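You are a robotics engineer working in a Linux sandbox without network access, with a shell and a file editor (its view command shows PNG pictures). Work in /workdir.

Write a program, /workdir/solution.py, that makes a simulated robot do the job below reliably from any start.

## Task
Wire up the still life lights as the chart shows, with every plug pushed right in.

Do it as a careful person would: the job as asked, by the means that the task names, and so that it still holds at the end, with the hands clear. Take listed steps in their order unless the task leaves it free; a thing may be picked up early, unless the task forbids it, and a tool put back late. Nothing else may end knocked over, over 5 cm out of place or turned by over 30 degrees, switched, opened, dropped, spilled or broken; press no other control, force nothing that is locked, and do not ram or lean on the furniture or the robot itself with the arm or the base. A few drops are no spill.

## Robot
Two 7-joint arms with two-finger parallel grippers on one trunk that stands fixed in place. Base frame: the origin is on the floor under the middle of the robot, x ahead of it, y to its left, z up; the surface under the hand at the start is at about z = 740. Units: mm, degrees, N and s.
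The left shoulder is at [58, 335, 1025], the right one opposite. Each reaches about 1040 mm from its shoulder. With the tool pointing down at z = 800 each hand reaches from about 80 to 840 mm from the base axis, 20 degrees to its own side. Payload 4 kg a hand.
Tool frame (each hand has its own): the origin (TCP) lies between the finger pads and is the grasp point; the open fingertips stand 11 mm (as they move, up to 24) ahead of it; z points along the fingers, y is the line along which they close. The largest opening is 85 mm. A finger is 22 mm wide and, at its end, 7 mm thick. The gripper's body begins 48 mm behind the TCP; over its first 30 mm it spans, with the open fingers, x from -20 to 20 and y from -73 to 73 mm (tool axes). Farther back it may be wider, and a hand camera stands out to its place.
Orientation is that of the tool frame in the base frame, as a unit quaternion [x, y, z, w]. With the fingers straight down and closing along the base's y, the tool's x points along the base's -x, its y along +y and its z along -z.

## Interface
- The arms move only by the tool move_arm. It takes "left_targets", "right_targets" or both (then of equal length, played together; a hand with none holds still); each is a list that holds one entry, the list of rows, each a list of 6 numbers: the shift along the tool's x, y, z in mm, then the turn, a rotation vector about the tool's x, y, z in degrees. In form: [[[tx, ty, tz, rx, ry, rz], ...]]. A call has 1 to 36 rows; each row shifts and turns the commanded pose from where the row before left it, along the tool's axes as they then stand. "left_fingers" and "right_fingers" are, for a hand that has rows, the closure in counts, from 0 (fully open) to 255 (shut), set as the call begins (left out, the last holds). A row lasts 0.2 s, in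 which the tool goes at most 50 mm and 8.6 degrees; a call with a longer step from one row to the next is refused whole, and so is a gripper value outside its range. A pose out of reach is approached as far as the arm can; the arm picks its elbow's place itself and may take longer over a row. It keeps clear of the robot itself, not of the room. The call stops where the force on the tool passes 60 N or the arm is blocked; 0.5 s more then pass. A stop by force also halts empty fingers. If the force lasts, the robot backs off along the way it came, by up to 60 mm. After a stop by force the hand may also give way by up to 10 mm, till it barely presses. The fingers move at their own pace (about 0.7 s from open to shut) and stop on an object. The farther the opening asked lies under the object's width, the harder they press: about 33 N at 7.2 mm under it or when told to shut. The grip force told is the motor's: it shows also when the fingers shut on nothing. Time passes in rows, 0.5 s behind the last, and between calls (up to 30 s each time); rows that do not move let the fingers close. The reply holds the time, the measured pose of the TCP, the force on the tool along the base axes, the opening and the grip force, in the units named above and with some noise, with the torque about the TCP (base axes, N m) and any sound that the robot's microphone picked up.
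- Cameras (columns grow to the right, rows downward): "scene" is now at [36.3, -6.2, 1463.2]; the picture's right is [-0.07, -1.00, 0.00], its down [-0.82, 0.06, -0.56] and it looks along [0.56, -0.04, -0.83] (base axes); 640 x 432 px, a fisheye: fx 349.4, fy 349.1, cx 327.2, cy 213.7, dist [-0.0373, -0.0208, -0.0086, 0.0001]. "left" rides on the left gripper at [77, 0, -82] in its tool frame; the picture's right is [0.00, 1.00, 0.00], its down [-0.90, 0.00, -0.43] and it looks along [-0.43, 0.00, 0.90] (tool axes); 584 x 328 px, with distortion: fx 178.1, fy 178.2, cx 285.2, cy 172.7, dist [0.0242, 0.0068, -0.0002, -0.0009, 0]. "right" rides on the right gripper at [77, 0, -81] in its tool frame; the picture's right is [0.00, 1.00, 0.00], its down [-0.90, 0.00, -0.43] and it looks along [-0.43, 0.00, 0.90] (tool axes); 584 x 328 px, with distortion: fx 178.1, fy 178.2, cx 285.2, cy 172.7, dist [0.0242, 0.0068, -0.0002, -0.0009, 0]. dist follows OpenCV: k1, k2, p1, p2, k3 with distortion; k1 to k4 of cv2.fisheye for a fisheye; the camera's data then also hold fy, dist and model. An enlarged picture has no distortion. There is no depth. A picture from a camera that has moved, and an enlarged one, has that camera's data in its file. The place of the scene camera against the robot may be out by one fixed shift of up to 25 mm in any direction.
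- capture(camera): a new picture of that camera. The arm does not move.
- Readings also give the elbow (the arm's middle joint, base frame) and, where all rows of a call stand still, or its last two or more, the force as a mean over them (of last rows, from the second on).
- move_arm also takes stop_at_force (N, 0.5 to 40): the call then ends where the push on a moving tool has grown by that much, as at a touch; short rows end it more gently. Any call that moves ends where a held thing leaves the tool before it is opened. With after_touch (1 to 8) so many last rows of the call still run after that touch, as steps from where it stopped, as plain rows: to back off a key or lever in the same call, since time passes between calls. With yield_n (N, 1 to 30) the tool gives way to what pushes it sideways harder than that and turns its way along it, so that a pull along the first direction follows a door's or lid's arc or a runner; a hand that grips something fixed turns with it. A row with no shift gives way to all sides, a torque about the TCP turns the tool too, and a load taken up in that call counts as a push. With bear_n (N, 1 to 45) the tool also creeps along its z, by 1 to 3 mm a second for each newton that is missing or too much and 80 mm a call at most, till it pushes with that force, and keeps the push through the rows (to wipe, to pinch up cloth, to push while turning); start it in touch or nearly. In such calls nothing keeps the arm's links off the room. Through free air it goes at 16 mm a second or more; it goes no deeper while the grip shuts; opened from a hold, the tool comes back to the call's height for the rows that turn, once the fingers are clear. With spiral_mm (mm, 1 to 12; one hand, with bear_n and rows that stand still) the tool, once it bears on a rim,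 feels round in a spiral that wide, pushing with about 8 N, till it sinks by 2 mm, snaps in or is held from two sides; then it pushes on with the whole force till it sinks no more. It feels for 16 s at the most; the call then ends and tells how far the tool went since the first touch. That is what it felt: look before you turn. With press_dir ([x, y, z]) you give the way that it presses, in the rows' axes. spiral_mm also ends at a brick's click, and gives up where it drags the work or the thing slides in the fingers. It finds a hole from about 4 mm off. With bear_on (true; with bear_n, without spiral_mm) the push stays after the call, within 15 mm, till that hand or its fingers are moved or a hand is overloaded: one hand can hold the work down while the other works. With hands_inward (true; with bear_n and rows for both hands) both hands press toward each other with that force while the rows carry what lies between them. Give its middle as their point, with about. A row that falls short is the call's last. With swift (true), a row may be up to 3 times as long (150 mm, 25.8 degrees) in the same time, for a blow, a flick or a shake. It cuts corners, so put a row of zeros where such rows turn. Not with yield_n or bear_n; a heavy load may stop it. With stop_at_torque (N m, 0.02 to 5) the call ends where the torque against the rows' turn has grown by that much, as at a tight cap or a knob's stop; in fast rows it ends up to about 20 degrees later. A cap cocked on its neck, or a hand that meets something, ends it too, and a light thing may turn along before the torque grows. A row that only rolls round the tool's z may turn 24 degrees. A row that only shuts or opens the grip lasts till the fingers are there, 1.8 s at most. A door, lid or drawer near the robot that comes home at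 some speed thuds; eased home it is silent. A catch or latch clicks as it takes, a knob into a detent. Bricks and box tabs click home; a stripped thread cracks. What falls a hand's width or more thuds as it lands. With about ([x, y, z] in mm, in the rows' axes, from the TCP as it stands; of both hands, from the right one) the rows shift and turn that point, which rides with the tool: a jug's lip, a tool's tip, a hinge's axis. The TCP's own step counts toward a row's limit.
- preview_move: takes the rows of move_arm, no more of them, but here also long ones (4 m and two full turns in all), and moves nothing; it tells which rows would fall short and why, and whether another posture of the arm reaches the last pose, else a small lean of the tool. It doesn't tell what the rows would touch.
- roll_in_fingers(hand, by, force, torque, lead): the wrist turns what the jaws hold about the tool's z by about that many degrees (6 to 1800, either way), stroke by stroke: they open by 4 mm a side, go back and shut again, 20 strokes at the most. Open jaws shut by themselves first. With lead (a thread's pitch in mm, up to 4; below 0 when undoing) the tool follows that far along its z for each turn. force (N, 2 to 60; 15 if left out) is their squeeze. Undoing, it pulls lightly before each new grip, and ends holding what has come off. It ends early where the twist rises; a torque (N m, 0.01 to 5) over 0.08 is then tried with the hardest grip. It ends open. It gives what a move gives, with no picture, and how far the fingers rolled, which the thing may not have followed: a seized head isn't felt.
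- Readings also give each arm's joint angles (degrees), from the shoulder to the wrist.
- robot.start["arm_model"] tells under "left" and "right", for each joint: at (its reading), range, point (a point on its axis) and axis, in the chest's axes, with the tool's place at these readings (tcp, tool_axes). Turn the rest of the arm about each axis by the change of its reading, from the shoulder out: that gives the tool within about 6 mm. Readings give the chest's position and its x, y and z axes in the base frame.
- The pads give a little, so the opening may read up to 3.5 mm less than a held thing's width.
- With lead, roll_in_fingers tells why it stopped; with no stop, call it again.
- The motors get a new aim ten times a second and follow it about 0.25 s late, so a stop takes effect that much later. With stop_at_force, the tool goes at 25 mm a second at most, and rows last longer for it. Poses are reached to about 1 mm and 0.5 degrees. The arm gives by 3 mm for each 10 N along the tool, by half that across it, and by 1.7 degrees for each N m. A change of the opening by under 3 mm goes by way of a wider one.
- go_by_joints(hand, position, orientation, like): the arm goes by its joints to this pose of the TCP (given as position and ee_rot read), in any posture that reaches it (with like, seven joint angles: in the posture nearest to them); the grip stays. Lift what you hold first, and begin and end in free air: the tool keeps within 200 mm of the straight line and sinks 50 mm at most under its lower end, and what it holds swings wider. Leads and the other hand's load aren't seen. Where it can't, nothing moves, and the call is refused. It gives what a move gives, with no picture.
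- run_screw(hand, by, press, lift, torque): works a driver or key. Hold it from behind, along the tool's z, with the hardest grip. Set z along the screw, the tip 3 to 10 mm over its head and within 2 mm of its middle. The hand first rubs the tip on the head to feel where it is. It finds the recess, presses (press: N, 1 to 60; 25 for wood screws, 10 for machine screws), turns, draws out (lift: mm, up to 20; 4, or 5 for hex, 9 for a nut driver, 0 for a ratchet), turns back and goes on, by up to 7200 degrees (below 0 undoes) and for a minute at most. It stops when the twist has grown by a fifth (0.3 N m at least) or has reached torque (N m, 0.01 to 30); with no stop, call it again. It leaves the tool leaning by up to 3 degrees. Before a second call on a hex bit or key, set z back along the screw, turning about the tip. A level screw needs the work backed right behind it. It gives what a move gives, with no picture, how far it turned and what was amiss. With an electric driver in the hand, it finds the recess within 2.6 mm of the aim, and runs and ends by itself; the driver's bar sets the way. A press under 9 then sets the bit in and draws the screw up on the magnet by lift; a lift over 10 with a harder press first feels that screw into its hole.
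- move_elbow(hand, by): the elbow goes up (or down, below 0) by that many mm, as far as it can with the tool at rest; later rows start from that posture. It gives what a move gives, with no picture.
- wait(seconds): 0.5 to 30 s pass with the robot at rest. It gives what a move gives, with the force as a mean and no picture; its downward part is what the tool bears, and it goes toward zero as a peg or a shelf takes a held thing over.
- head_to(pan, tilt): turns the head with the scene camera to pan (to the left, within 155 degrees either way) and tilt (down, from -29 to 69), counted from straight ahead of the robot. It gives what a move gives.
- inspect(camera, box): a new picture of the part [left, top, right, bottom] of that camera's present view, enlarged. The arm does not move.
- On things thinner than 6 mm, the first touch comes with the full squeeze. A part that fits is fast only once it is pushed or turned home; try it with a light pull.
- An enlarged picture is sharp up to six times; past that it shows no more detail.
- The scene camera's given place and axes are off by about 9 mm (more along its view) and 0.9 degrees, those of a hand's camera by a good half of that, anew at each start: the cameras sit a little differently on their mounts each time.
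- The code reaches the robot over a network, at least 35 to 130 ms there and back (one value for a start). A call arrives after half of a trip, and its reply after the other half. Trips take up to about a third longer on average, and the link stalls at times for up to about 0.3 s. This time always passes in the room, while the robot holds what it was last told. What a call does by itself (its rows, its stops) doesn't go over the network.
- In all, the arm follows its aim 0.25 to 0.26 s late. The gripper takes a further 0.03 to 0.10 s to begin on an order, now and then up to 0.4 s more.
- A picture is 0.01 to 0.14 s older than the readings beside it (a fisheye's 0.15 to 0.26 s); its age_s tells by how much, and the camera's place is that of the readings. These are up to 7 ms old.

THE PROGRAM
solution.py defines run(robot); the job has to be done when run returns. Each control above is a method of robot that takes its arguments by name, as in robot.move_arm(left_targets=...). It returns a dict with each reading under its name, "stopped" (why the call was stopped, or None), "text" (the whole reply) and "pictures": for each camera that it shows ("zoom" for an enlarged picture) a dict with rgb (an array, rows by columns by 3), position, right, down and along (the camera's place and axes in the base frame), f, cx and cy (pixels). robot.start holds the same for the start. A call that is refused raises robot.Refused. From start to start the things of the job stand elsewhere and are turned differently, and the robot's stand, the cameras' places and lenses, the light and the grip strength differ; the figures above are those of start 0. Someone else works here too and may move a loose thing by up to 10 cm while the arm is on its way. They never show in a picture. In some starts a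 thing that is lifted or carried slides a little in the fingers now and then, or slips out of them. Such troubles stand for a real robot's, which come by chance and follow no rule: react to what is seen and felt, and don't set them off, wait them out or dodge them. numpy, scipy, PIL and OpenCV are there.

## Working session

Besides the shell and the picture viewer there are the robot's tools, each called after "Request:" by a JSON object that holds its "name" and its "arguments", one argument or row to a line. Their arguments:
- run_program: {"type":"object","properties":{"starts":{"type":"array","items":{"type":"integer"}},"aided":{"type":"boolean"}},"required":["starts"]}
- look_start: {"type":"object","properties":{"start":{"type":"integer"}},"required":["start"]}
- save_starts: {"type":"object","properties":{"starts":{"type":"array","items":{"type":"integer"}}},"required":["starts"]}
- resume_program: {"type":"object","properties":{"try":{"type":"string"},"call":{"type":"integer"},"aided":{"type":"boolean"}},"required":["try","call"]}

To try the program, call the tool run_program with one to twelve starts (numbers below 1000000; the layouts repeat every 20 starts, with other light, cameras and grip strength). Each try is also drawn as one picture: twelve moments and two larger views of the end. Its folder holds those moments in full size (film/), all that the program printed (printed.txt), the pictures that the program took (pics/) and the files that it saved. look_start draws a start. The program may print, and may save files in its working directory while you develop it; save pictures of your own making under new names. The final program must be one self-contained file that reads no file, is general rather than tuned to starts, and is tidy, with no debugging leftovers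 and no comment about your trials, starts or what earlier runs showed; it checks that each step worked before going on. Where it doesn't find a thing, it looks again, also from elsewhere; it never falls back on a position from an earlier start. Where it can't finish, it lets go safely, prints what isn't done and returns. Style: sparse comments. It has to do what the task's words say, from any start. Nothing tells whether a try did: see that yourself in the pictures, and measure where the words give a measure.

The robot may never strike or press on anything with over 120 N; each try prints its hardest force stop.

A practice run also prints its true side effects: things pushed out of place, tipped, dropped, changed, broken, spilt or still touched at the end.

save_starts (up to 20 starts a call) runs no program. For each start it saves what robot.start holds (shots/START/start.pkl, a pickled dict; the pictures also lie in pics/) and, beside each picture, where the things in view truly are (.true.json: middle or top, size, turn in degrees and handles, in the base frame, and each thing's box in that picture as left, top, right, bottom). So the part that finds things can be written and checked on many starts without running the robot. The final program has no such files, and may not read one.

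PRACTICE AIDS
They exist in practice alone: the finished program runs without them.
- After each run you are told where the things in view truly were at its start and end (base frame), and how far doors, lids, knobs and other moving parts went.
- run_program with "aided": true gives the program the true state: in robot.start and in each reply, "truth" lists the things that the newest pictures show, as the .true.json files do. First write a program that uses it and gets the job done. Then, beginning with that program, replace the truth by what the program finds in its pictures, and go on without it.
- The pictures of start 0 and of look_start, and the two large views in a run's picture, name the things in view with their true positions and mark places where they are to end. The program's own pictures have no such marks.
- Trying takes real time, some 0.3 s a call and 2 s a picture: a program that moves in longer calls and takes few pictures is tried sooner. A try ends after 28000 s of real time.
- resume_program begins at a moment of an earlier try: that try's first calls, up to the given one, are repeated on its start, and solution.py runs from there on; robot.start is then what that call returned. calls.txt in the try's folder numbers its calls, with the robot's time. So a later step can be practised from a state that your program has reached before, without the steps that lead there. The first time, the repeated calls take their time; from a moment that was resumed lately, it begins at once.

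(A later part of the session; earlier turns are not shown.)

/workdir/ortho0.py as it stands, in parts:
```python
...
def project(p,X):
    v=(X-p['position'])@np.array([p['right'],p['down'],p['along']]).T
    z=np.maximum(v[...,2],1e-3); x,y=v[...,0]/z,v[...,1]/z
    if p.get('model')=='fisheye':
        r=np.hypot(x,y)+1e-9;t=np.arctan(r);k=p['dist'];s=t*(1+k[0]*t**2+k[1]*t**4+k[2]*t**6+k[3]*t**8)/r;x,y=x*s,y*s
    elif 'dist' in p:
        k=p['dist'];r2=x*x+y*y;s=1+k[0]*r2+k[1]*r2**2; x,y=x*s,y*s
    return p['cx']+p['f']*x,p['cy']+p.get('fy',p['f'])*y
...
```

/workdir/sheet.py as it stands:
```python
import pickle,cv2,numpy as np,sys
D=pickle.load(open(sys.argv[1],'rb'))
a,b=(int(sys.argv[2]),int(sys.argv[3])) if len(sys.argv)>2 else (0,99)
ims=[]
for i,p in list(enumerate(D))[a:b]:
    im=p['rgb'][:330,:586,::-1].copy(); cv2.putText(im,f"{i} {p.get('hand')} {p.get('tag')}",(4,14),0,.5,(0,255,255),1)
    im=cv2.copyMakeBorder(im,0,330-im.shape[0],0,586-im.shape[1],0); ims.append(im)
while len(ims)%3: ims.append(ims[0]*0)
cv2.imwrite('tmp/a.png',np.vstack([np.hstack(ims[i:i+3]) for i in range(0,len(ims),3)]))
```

View /workdir/tmp/a.png

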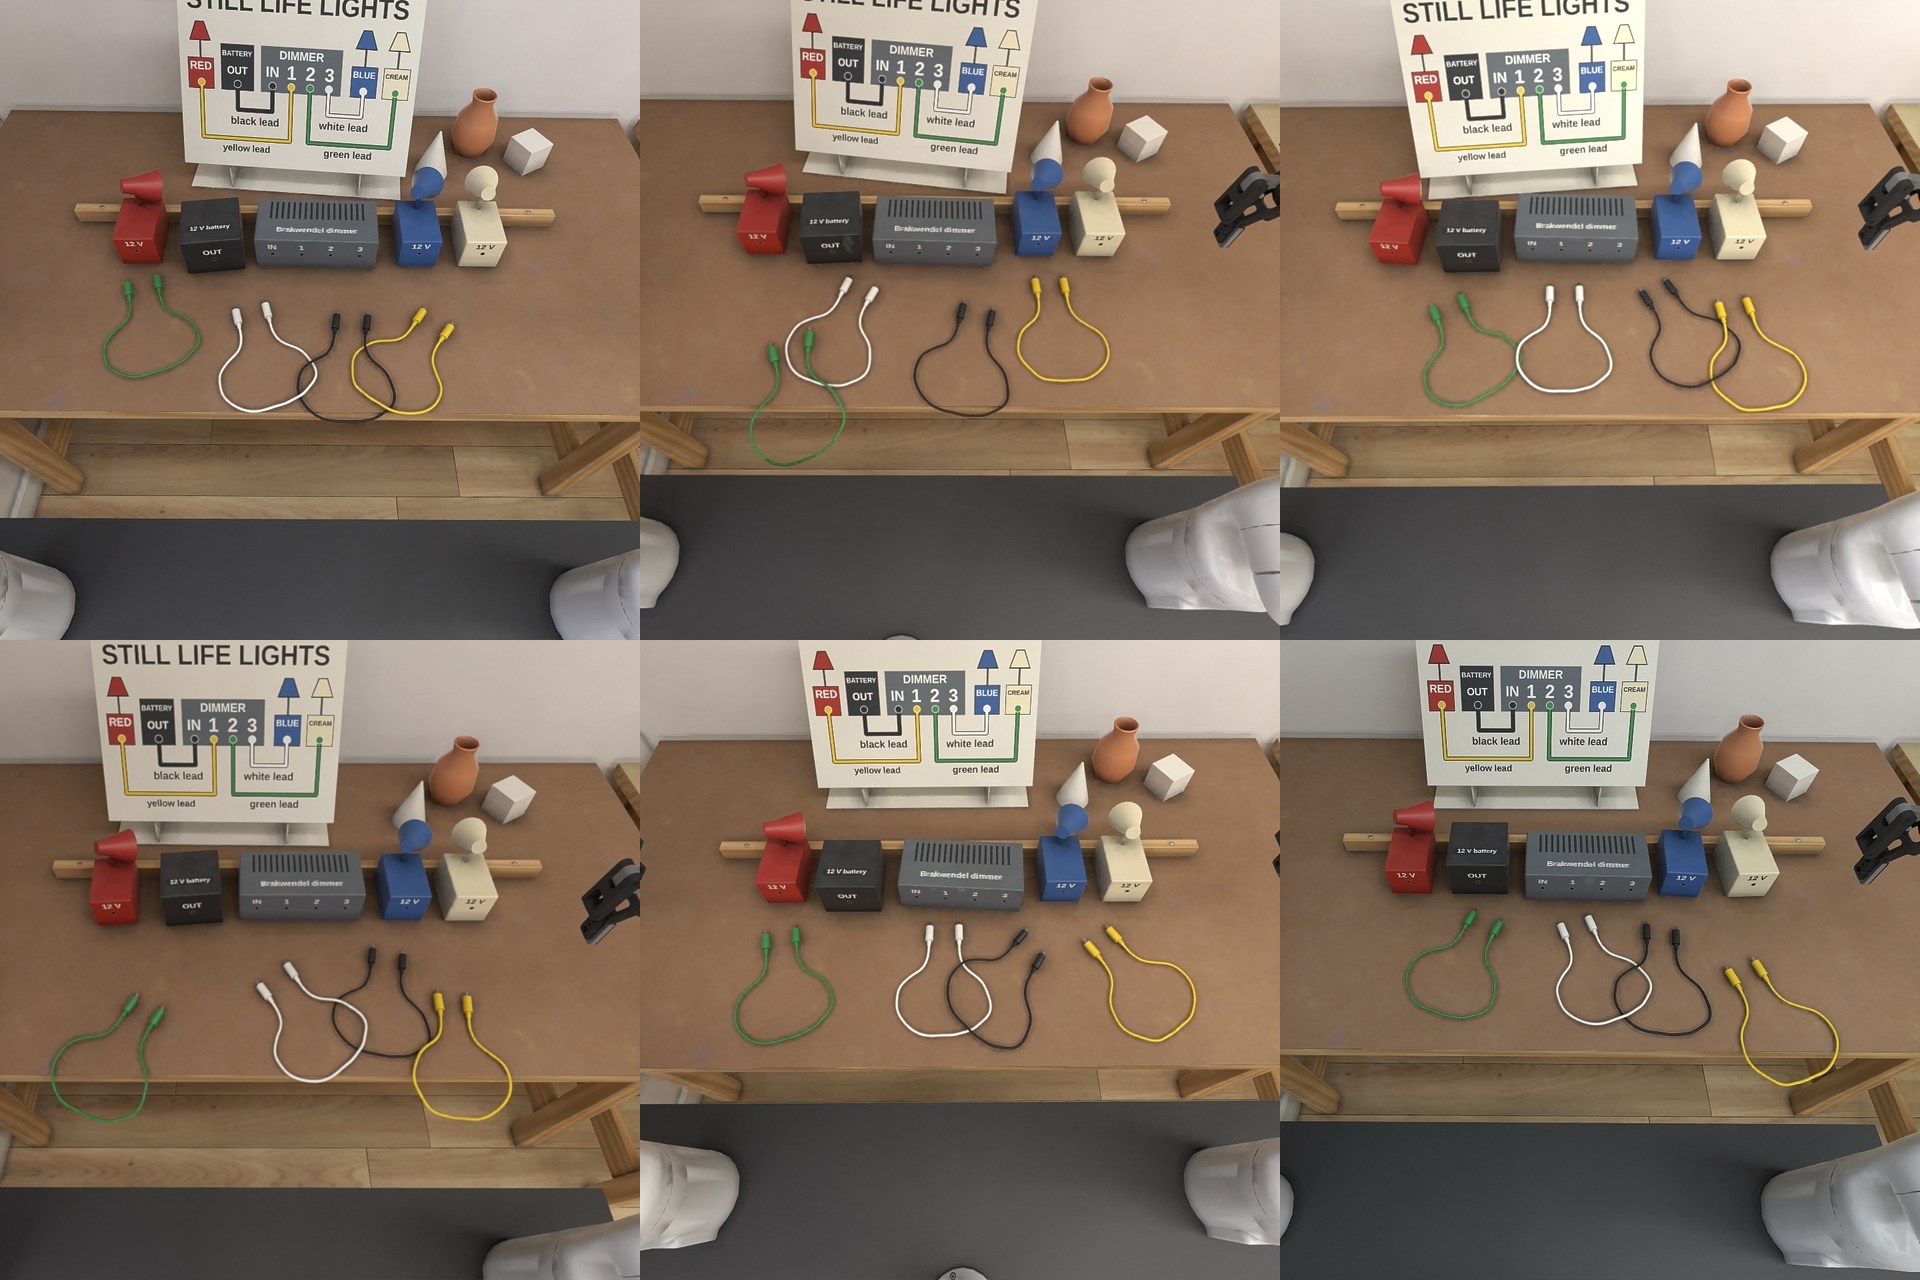

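View /workdir/tmp/b.png

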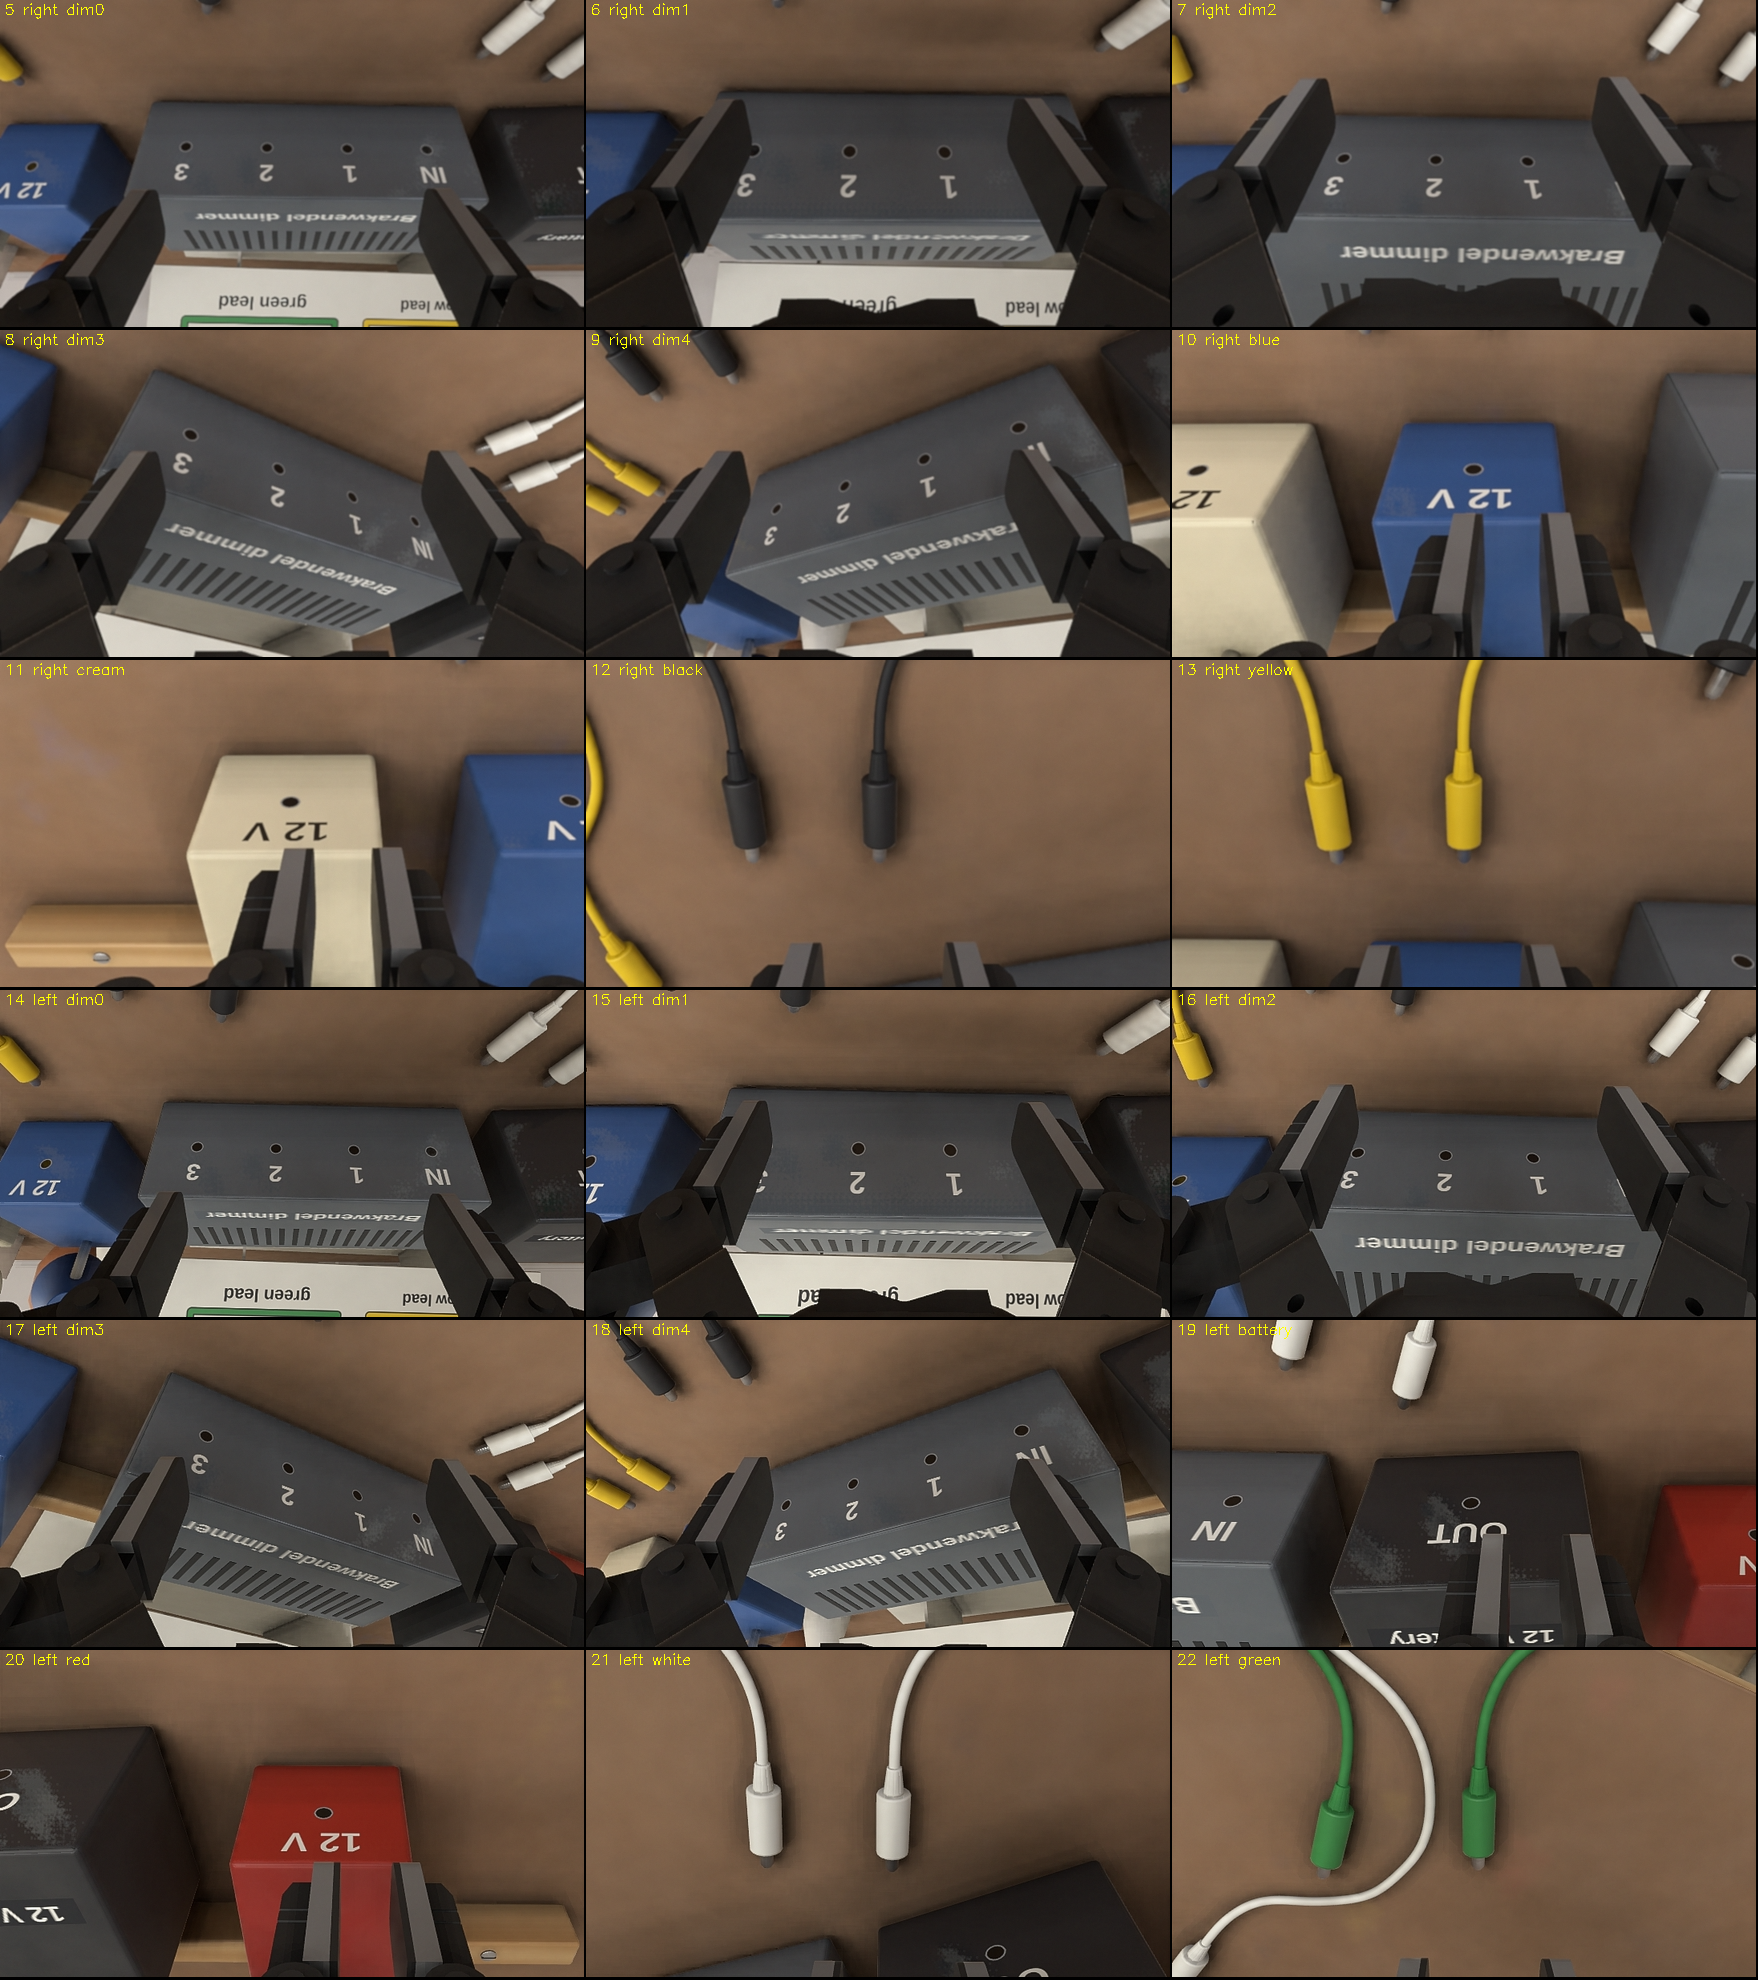

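```bash
cd /workdir; python - <<'E'
import pickle
for r in ('005','006'):
    D=pickle.load(open(f'runs/{r}_start0/D.pkl','rb'))
    print(r,[(i,p['tag'],round(p['f'])) for i,p in enumerate(D)])
s=pickle.load(open('shots/0/start.pkl','rb'))
print(s.keys()); 
for k,p in s['pictures'].items(): print(k,{a:b for a,b in p.items() if a!='rgb'})
E
python sheet.py runs/005_start0/D.pkl 0 12
```

```text
005 [(0, 'above', 695), (1, 'around', 944), (2, 'held', 1063), (3, 'lifted', 1063), (4, 'pre', 1064), (5, 'pre', 1066), (6, 'pre3', 1063), (7, 'in3', 1066), (8, 'in3', 1063), (9, 'in7', 1051), (10, 'in7', 1063), (11, 'in11', 1051), (12, 'in11', 1063), (13, 'in15', 1066), (14, 'in15', 1063)]
006 [(0, 'pushed', 696), (1, 'pulled', 696), (2, 'released', 687), (3, 'above', 1025)]
dict_keys(['stopped', 'text', 'time', 'left_position', 'left_ee_rot', 'left_ft_force', 'left_wrist_torque', 'left_gripper_width', 'left_finger_force', 'left_joint angles', 'left_elbow', 'right_position', 'right_ee_rot', 'right_ft_force', 'right_wrist_torque', 'right_gripper_width', 'right_finger_force', 'right_joint angles', 'right_elbow', 'chest position', 'chest axes', 'head pan, tilt', 'pictures', 'arm_model'])
scene {'position': array([  36.3,   -6.2, 1463.2]), 'right': array([-0.067 , -0.9978,  0.    ]), 'down': array([-0.8248,  0.0554, -0.5627]), 'along': array([ 0.5614, -0.0377, -0.8267]), 'f': 349.4, 'cx': 327.2, 'cy': 213.7, 'fy': 349.1, 'dist': array([-0.0373, -0.0208, -0.0086,  0.0001]), 'model': 'fisheye', 'age_s': 0.207}
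right {'position': array([ 412. , -239.3, 1111. ]), 'right': array([3.e-04, 1.e+00, 4.e-04]), 'down': array([ 9.022e-01, -5.000e-04,  4.314e-01]), 'along': array([ 4.314e-01,  3.000e-04, -9.022e-01]), 'f': 178.1, 'cx': 285.2, 'cy': 172.7, 'fy': 178.2, 'dist': array([ 0.0242,  0.0068, -0.0002, -0.0009,  0.    ]), 'model': 'radial', 'age_s': 0.132}
left {'position': array([ 416.7,  229.1, 1123.7]), 'right': array([-4.e-04,  1.e+00,  5.e-04]), 'down': array([9.023e-01, 1.000e-04, 4.312e-01]), 'along': array([ 4.312e-01,  6.000e-04, -9.023e-01]), 'f': 178.1, 'cx': 285.2, 'cy': 172.7, 'fy': 178.2, 'dist': array([ 0.0242,  0.0068, -0.0002, -0.0009,  0.    ]), 'model': 'radial', 'age_s': 0.138}
```

View /workdir/tmp/a.png

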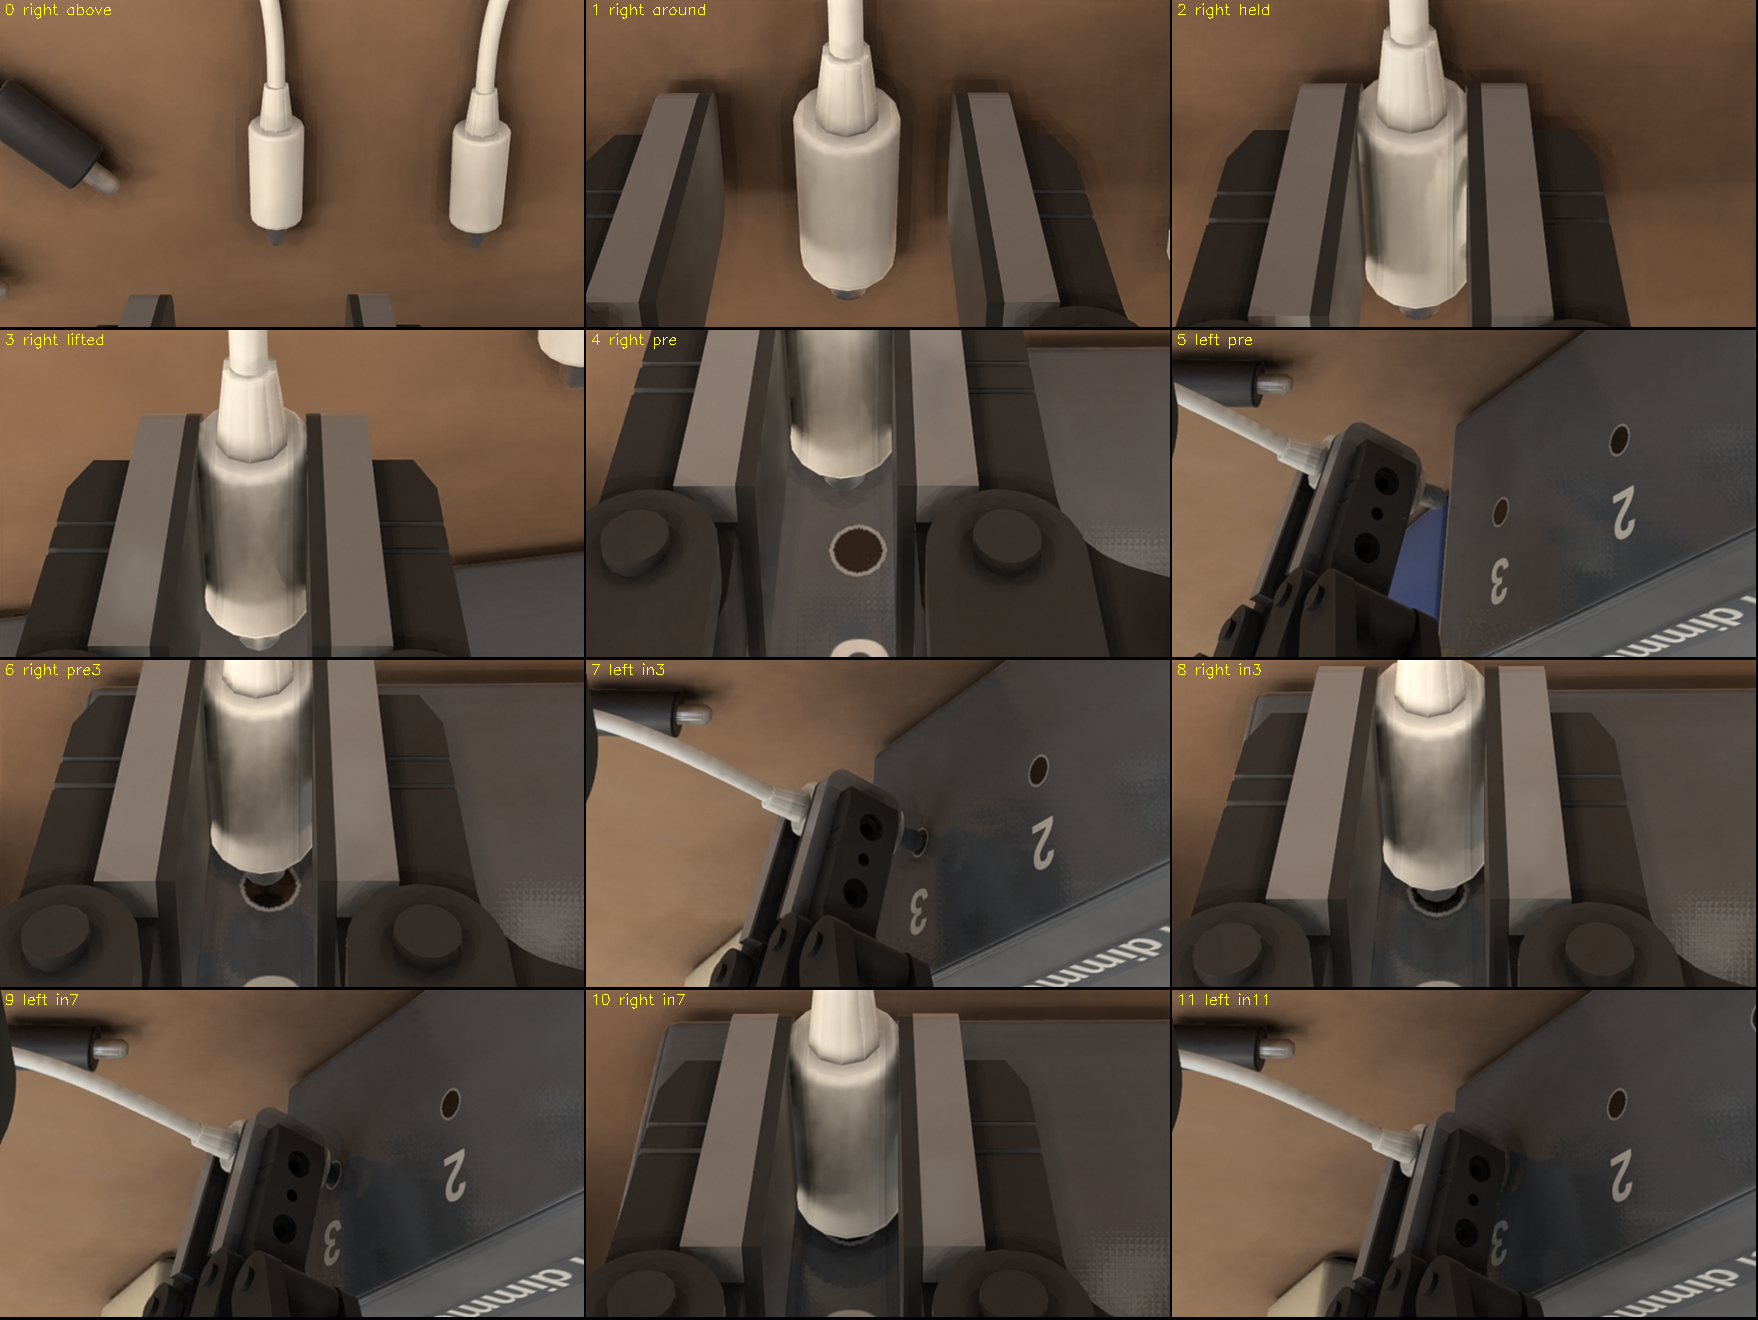

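```bash
cd /workdir; cat > stats0.py <<'E'
import pickle,cv2,numpy as np
from ortho0 import project
np.set_printoptions(precision=2,suppress=True,linewidth=200)
D=pickle.load(open('runs/007_start28/D.pkl','rb'))
for t in D[0]['truth']: print(t)
def orth(p,xs,ys,z):
    X=np.stack(np.broadcast_arrays(xs[:,None],ys[None,:],z),-1);u,v=project(p,X)
    return cv2.remap(p['rgb'],u.astype('f'),v.astype('f'),1)
ims=[]
for s in (27,28,30,31,35,39):
    D=pickle.load(open(f'runs/007_start{s}/D.pkl','rb'))
    p=D[1]
    im=orth(p,np.arange(1000,150,-1.5),np.arange(600,-600,-1.5),740.)
    ims.append(im)
    g=np.log(p['rgb'].reshape(-1,3)+4.)
    roi=im[200:400].reshape(-1,3); roi=roi[roi.sum(1)>0]
    print(s,np.median(roi,0),[ (q['tag'],np.median(q['rgb'].reshape(-1,3),0)) for q in D if q['tag'] in('black','green')])
cv2.imwrite('tmp/a.png',np.vstack([np.hstack(ims[i:i+2]) for i in (0,2,4)])[:,:,::-1])
E
python stats0.py
```

```text
{'name': 'green lead', 'centre': [247.0, 162.0, 732.0], 'corners': [[183.0, 187.0, 710.0], [242.0, 91.0, 736.0], [344.0, 158.0, 746.0], [238.0, 227.0, 738.0]], 'top_z': 747.0}
{'name': 'green plug', 'centre': [339.0, 211.0, 746.0], 'size': [13.0, 13.0, 46.0], 'yaw': -69.0, 'tilt': 90, 'foot_top_z': [739.0, 754.0]}
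{'name': 'green plug', 'centre': [365.0, 159.0, 746.0], 'size': [13.0, 13.0, 46.0], 'yaw': -88.0, 'tilt': 90, 'foot_top_z': [738.0, 755.0]}
{'name': 'white lead', 'centre': [357.0, 123.0, 742.0], 'corners': [[311.0, 172.0, 742.0], [308.0, 65.0, 742.0], [431.0, 71.0, 746.0], [392.0, 182.0, 742.0]], 'top_z': 746.0}
{'name': 'white plug', 'centre': [468.0, 108.0, 746.0], 'size': [13.0, 13.0, 46.0], 'yaw': -110.0, 'tilt': 90, 'foot_top_z': [740.0, 753.0]}
{'name': 'white plug', 'centre': [450.0, 62.0, 746.0], 'size': [13.0, 13.0, 46.0], 'yaw': -115.0, 'tilt': 90, 'foot_top_z': [740.0, 753.0]}
{'name': 'black lead', 'centre': [308.0, -87.0, 742.0], 'corners': [[259.0, -42.0, 742.0], [268.0, -153.0, 742.0], [385.0, -134.0, 746.0], [334.0, -20.0, 742.0]], 'top_z': 746.0}
{'name': 'black plug', 'centre': [418.0, -91.0, 746.0], 'size': [13.0, 13.0, 46.0], 'yaw': -105.0, 'tilt': 90, 'foot_top_z': [740.0, 753.0]}
{'name': 'black plug', 'centre': [405.0, -139.0, 746.0], 'size': [13.0, 13.0, 46.0], 'yaw': -105.0, 'tilt': 90, 'foot_top_z': [740.0, 753.0]}
{'name': 'yellow lead', 'centre': [361.0, -251.0, 742.0], 'corners': [[302.0, -216.0, 742.0], [347.0, -324.0, 742.0], [448.0, -274.0, 746.0], [358.0, -180.0, 742.0]], 'top_z': 746.0}
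{'name': 'yellow plug', 'centre': [468.0, -223.0, 746.0], 'size': [13.0, 13.0, 46.0], 'yaw': -89.0, 'tilt': 90, 'foot_top_z': [740.0, 753.0]}
{'name': 'yellow plug', 'centre': [469.0, -273.0, 746.0], 'size': [13.0, 13.0, 46.0], 'yaw': -89.0, 'tilt': 90, 'foot_top_z': [740.0, 753.0]}
{'name': 'cream spotlight', 'centre': [599.0, -340.0, 807.0], 'size': [70.0, 128.0, 134.0], 'yaw': -90.0, 'tilt': 0, 'foot_top_z': [740.0, 874.0]}
{'name': 'red spotlight', 'centre': [596.0, 253.0, 807.0], 'size': [84.0, 122.0, 134.0], 'yaw': -90.0, 'tilt': 0, 'foot_top_z': [740.0, 874.0]}
{'name': 'blue spotlight', 'centre': [600.0, -234.0, 807.0], 'size': [79.0, 129.0, 134.0], 'yaw': -90.0, 'tilt': 0, 'foot_top_z': [740.0, 874.0]}
{'name': 'battery pack', 'centre': [566.0, 135.0, 782.0], 'size': [100.0, 100.0, 85.0], 'yaw': -87.0, 'tilt': 0, 'foot_top_z': [740.0, 825.0]}
27 [126.  97.  78.] [('black', array([109.,  86.,  66.])), ('green', array([113.,  88.,  66.]))]
28 [129.  98.  77.] [('black', array([124.,  96.,  74.])), ('green', array([120.,  93.,  70.]))]
30 [142. 111.  88.] [('black', array([115.,  88.,  69.])), ('green', array([134., 103.,  76.]))]
31 [118.  89.  68.] [('black', array([128.,  98.,  75.])), ('green', array([125.,  93.,  69.]))]
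35 [125.  96.  75.] [('black', array([137., 103.,  79.])), ('green', array([129., 101.,  75.]))]
39 [112.  91.  74.] [('black', array([126., 102.,  82.])), ('green', array([111.,  87.,  66.]))]
```

View /workdir/tmp/a.png

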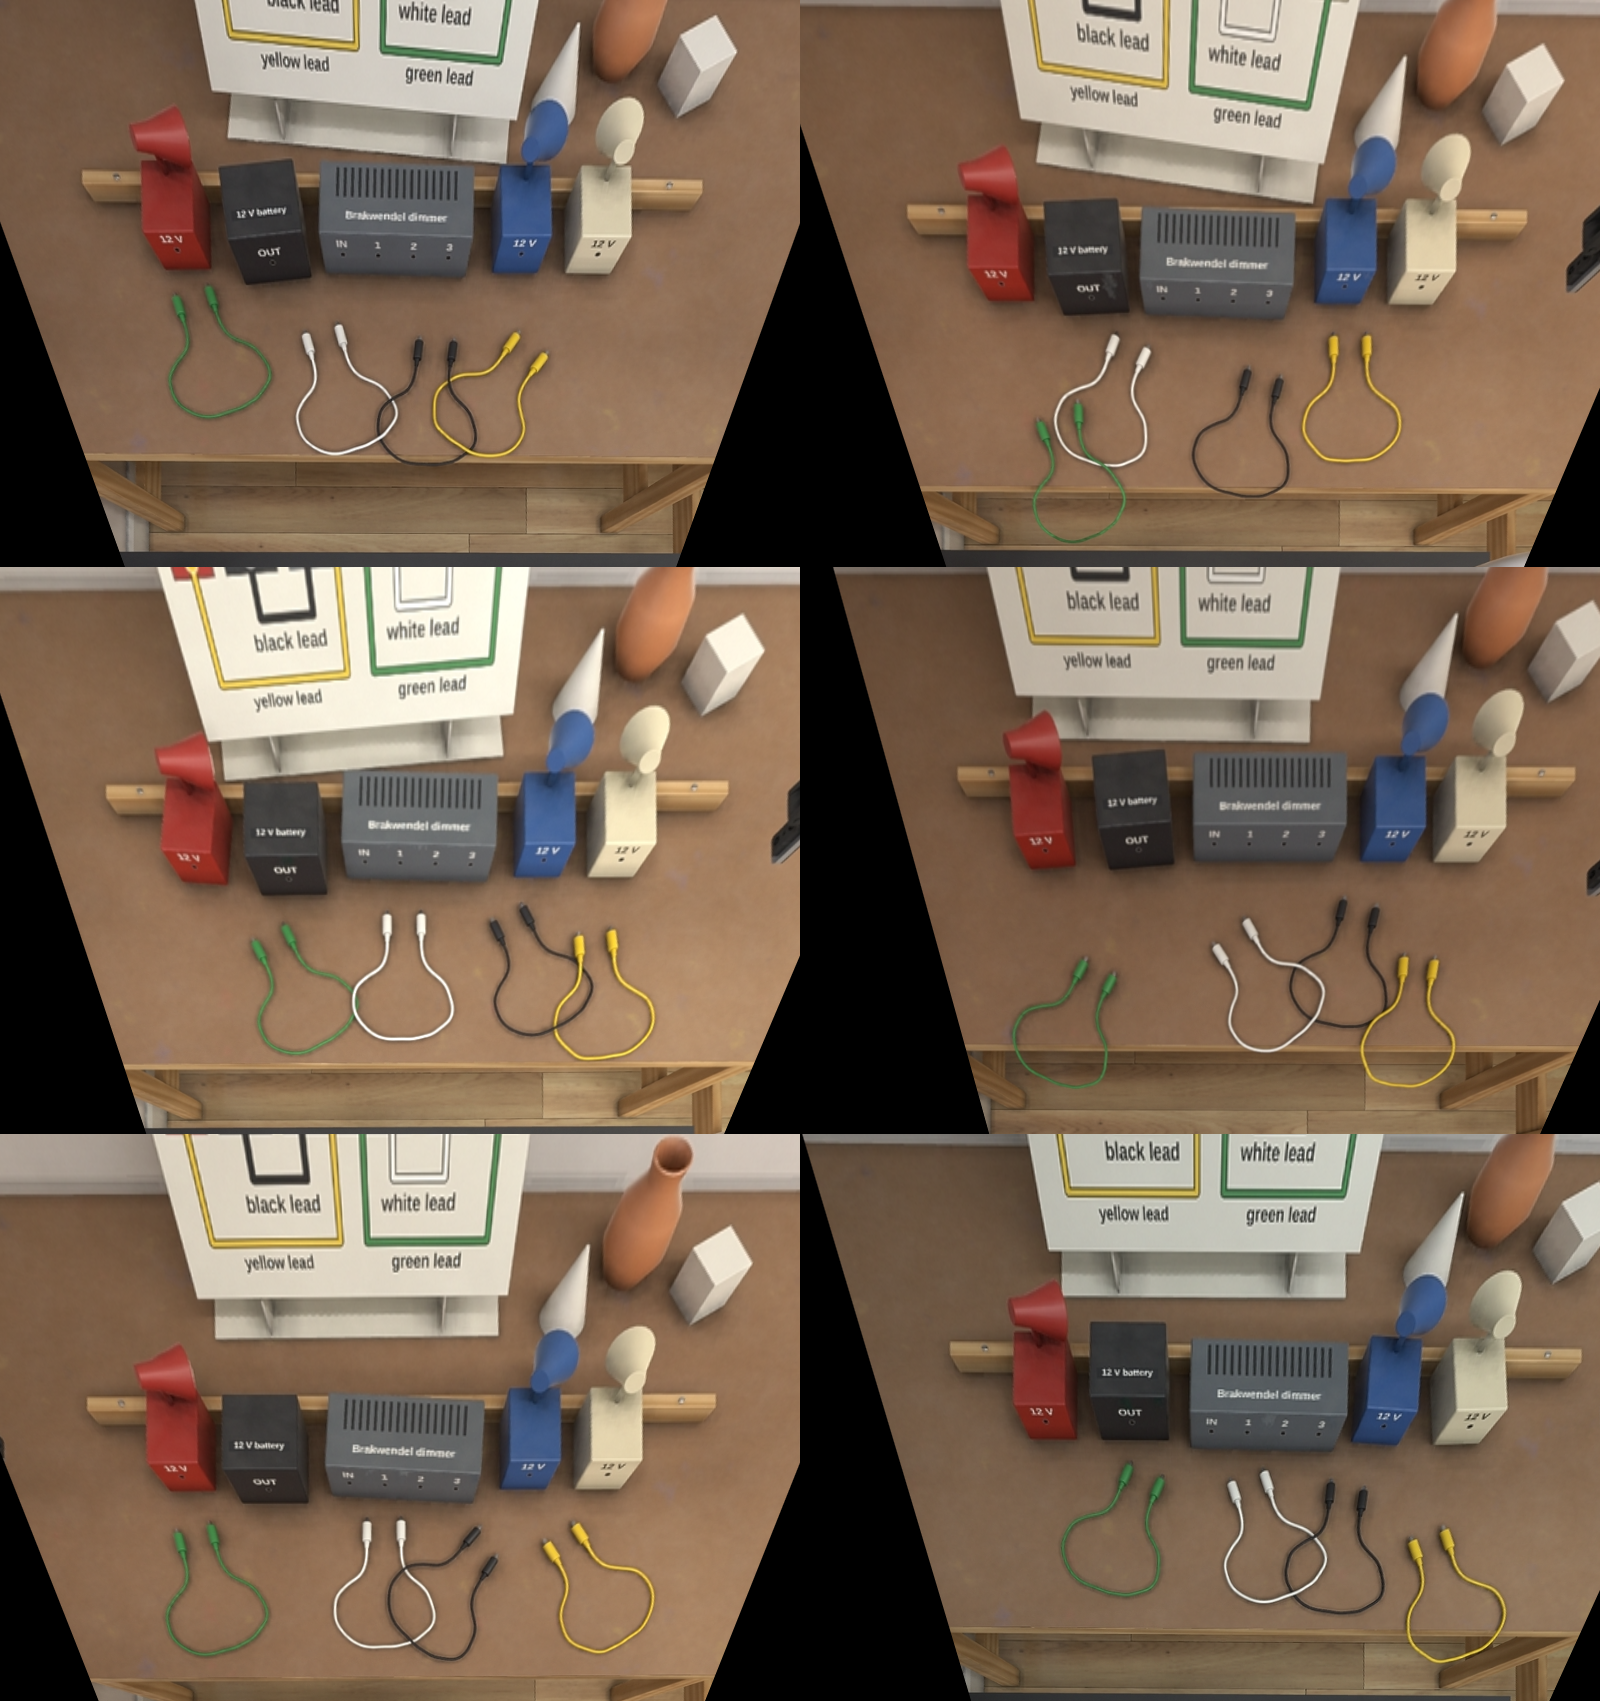

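```bash
cd /workdir; cat > stats1.py <<'E'
import pickle,cv2,numpy as np,collections
from ortho0 import project
np.set_printoptions(precision=2,suppress=True,linewidth=200)
import matplotlib; matplotlib.use('Agg'); import matplotlib.pyplot as plt
fig,ax=plt.subplots(2,2,figsize=(18,14))
for s in (27,28,30,31,35,39):
    D=pickle.load(open(f'runs/007_start{s}/D.pkl','rb'))
    for p in D[2:4]+D[5:]:
        im=cv2.GaussianBlur(p['rgb'].astype('f'),(0,0),.7); L=np.log(im+6)
        a0=L[...,0]-L[...,1]; b0=L[...,2]-L[...,1]
        m=(a0>.12)&(a0<.4)&(b0<-.12)&(b0>-.4)&(im[...,1]>60)&(im[...,1]<150)
        T=np.median(L[m],0); R=(L-T); 
        g=np.hypot(*np.gradient(L.mean(2)))<.03
        R=R[g]; R=R[np.random.rand(len(R))<.02]; col=im[g]
        c=np.clip(np.exp(R+T)/255*1.2,0,1)
        k=0 if p['hand']=='scene' else 1
        ax[k,0].scatter(R[:,0]-R[:,1],R[:,2]-R[:,1],c=c,s=2); ax[k,1].scatter(R[:,2]-R[:,0],R.mean(1),c=c,s=2)
for a in ax.ravel(): a.grid(); a.set_facecolor('#cfe')
plt.tight_layout();plt.savefig('tmp/a.png',dpi=90)
E
python stats1.py
```

```text
Traceback (most recent call last):
  File "/workdir/stats1.py", line 4, in <module>
    import matplotlib; matplotlib.use('Agg'); import matplotlib.pyplot as plt
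    ^^^^^^^^^^^^^^^^^
ModuleNotFoundError: No module named 'matplotlib'
```

View /workdir/tmp/a.png

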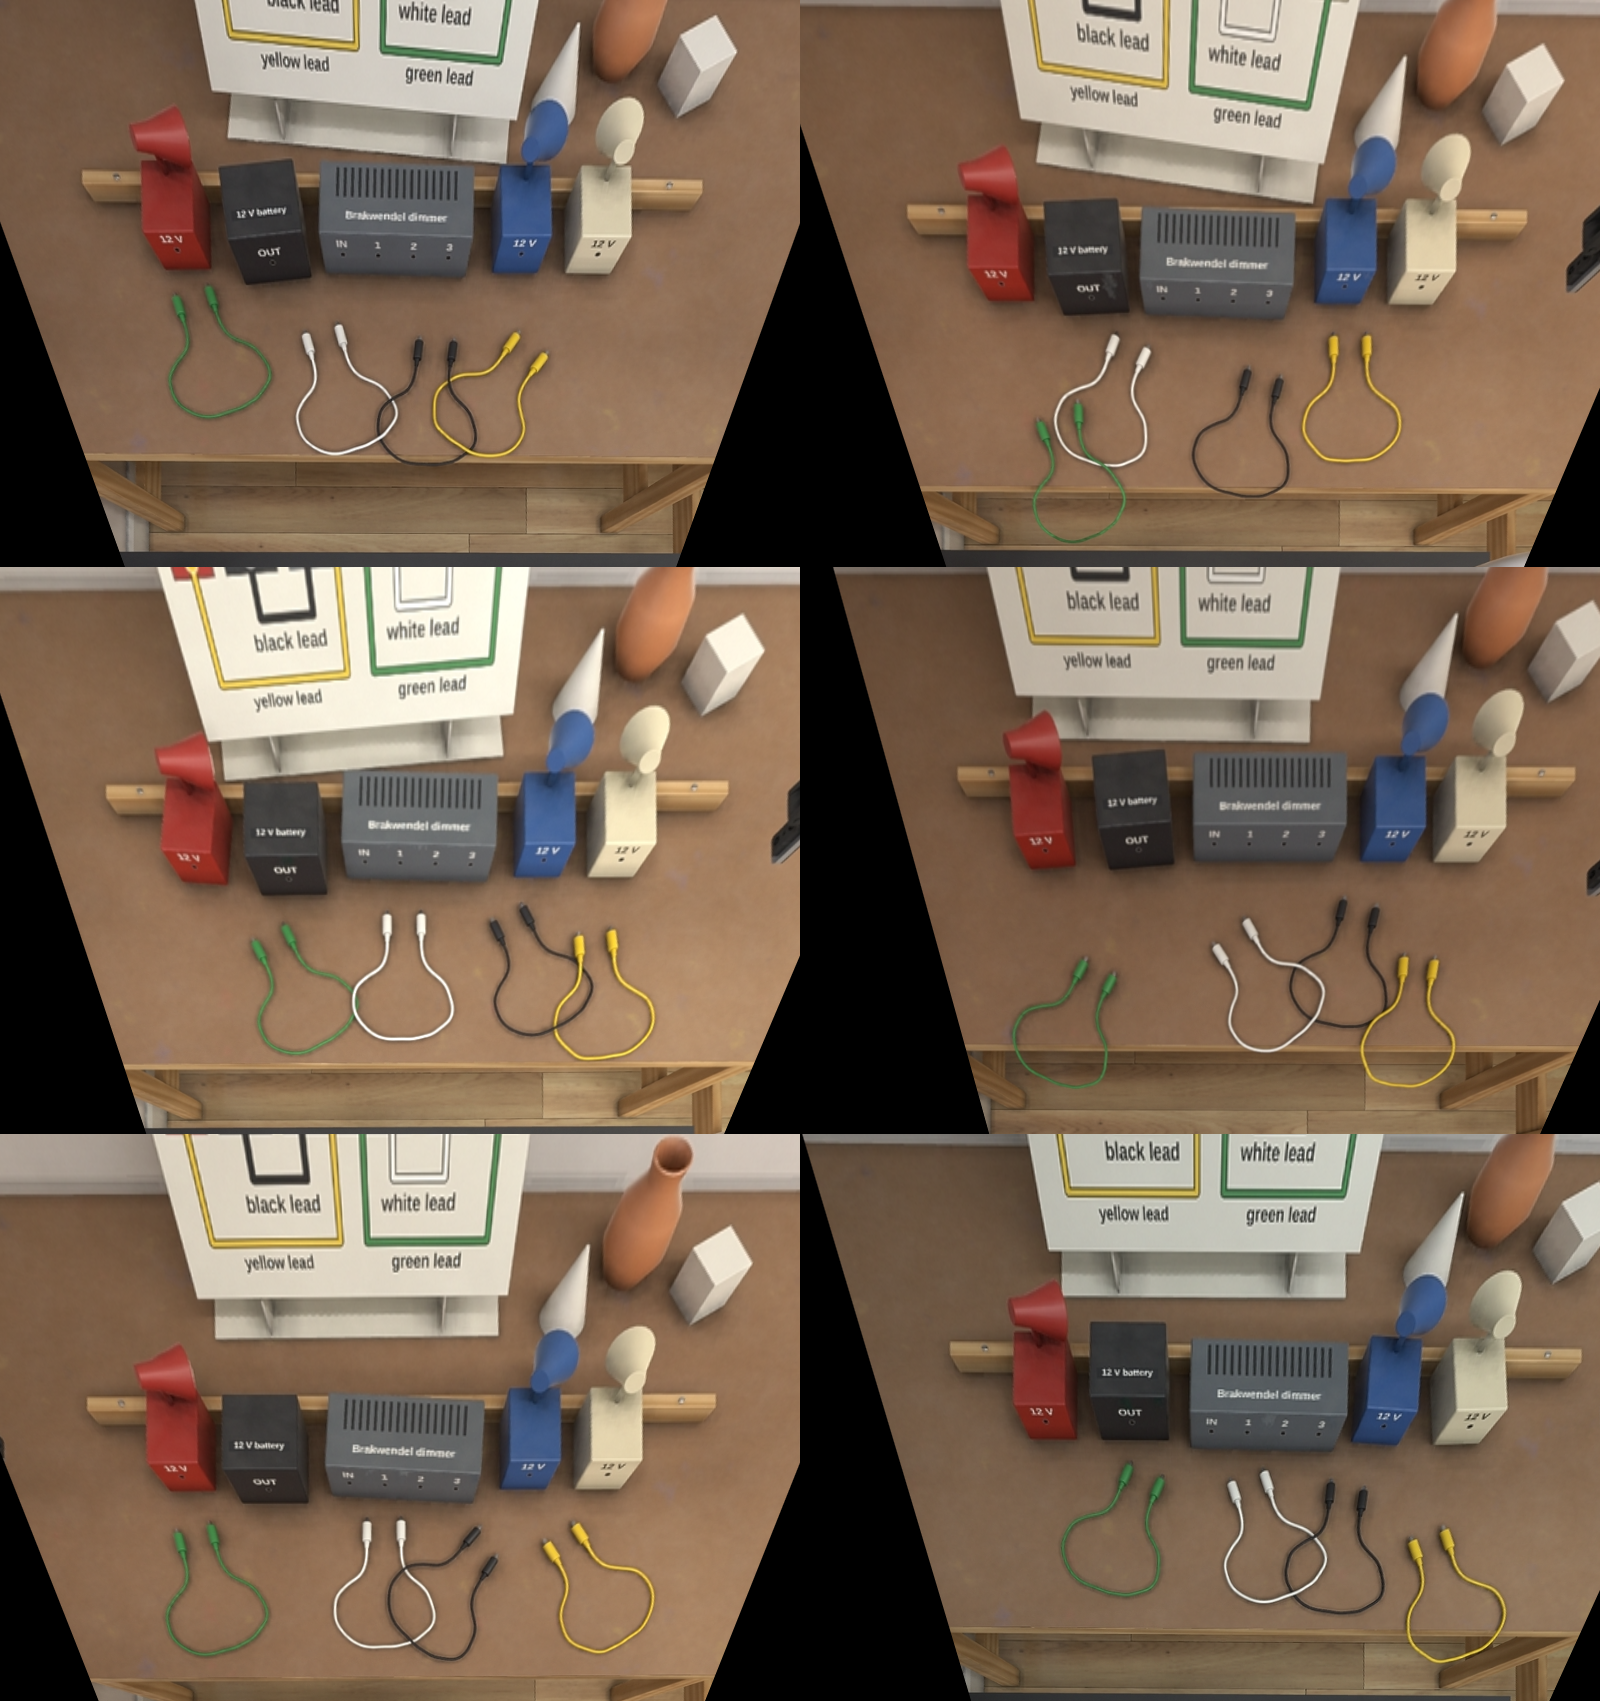

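```bash
cd /workdir; cat > stats1.py <<'E'
import pickle,cv2,numpy as np,collections
W=600
P=np.full((2,2,W,W,3),(200,240,230),np.uint8)
lim=[((-1,1.4),(-1.8,1.2)),((-2,1.6),(-1.8,1.2))]
def px(j,x,y): (a,b),(c,d)=lim[j]; return ((np.array(x)-a)/(b-a)*W).astype(int),((d-np.array(y))/(d-c)*W).astype(int)
for k in (0,1):
  for j in (0,1):
    for t in np.arange(-2,2,.25):
        x,y=px(j,t,t); cv2.line(P[k,j],(int(x),0),(int(x),W),(170,200,200)); cv2.line(P[k,j],(0,int(y)),(W,int(y)),(170,200,200))
        cv2.putText(P[k,j],f'{t:g}',(int(x),W-4),0,.33,(0,0,0)); cv2.putText(P[k,j],f'{t:g}',(2,int(y)),0,.33,(0,0,0))
for s in (27,28,30,31,35,39):
    D=pickle.load(open(f'runs/007_start{s}/D.pkl','rb'))
    for p in D[2:4]+D[5:]:
        im=cv2.GaussianBlur(p['rgb'].astype('f'),(0,0),.7); L=np.log(im+6)
        a0=L[...,0]-L[...,1]; b0=L[...,2]-L[...,1]
        m=(a0>.12)&(a0<.4)&(b0<-.12)&(b0>-.4)&(im[...,1]>60)&(im[...,1]<150)
        T=np.median(L[m],0); R=(L-T); 
        g=np.hypot(*np.gradient(L.mean(2)))<.03
        k=0 if p['hand']=='scene' else 1
        R=R[g]; R=R[np.random.rand(len(R))<(.2,.03)[k]]
        c=np.clip(np.exp(R+T)*1.1,0,255)
        for j,(x,y) in enumerate([(R[:,0]-R[:,1],R[:,2]-R[:,1]),(R[:,2]-R[:,0],R.mean(1))]):
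            x,y=px(j,x,y); ok=(x>=0)&(x<W)&(y>=0)&(y<W); P[k,j][y[ok],x[ok]]=c[ok]
cv2.imwrite('tmp/a.png',np.vstack([np.hstack(P[0]),np.hstack(P[1])])[:,:,::-1])
E
python stats1.py
```

```text
(no output)
```

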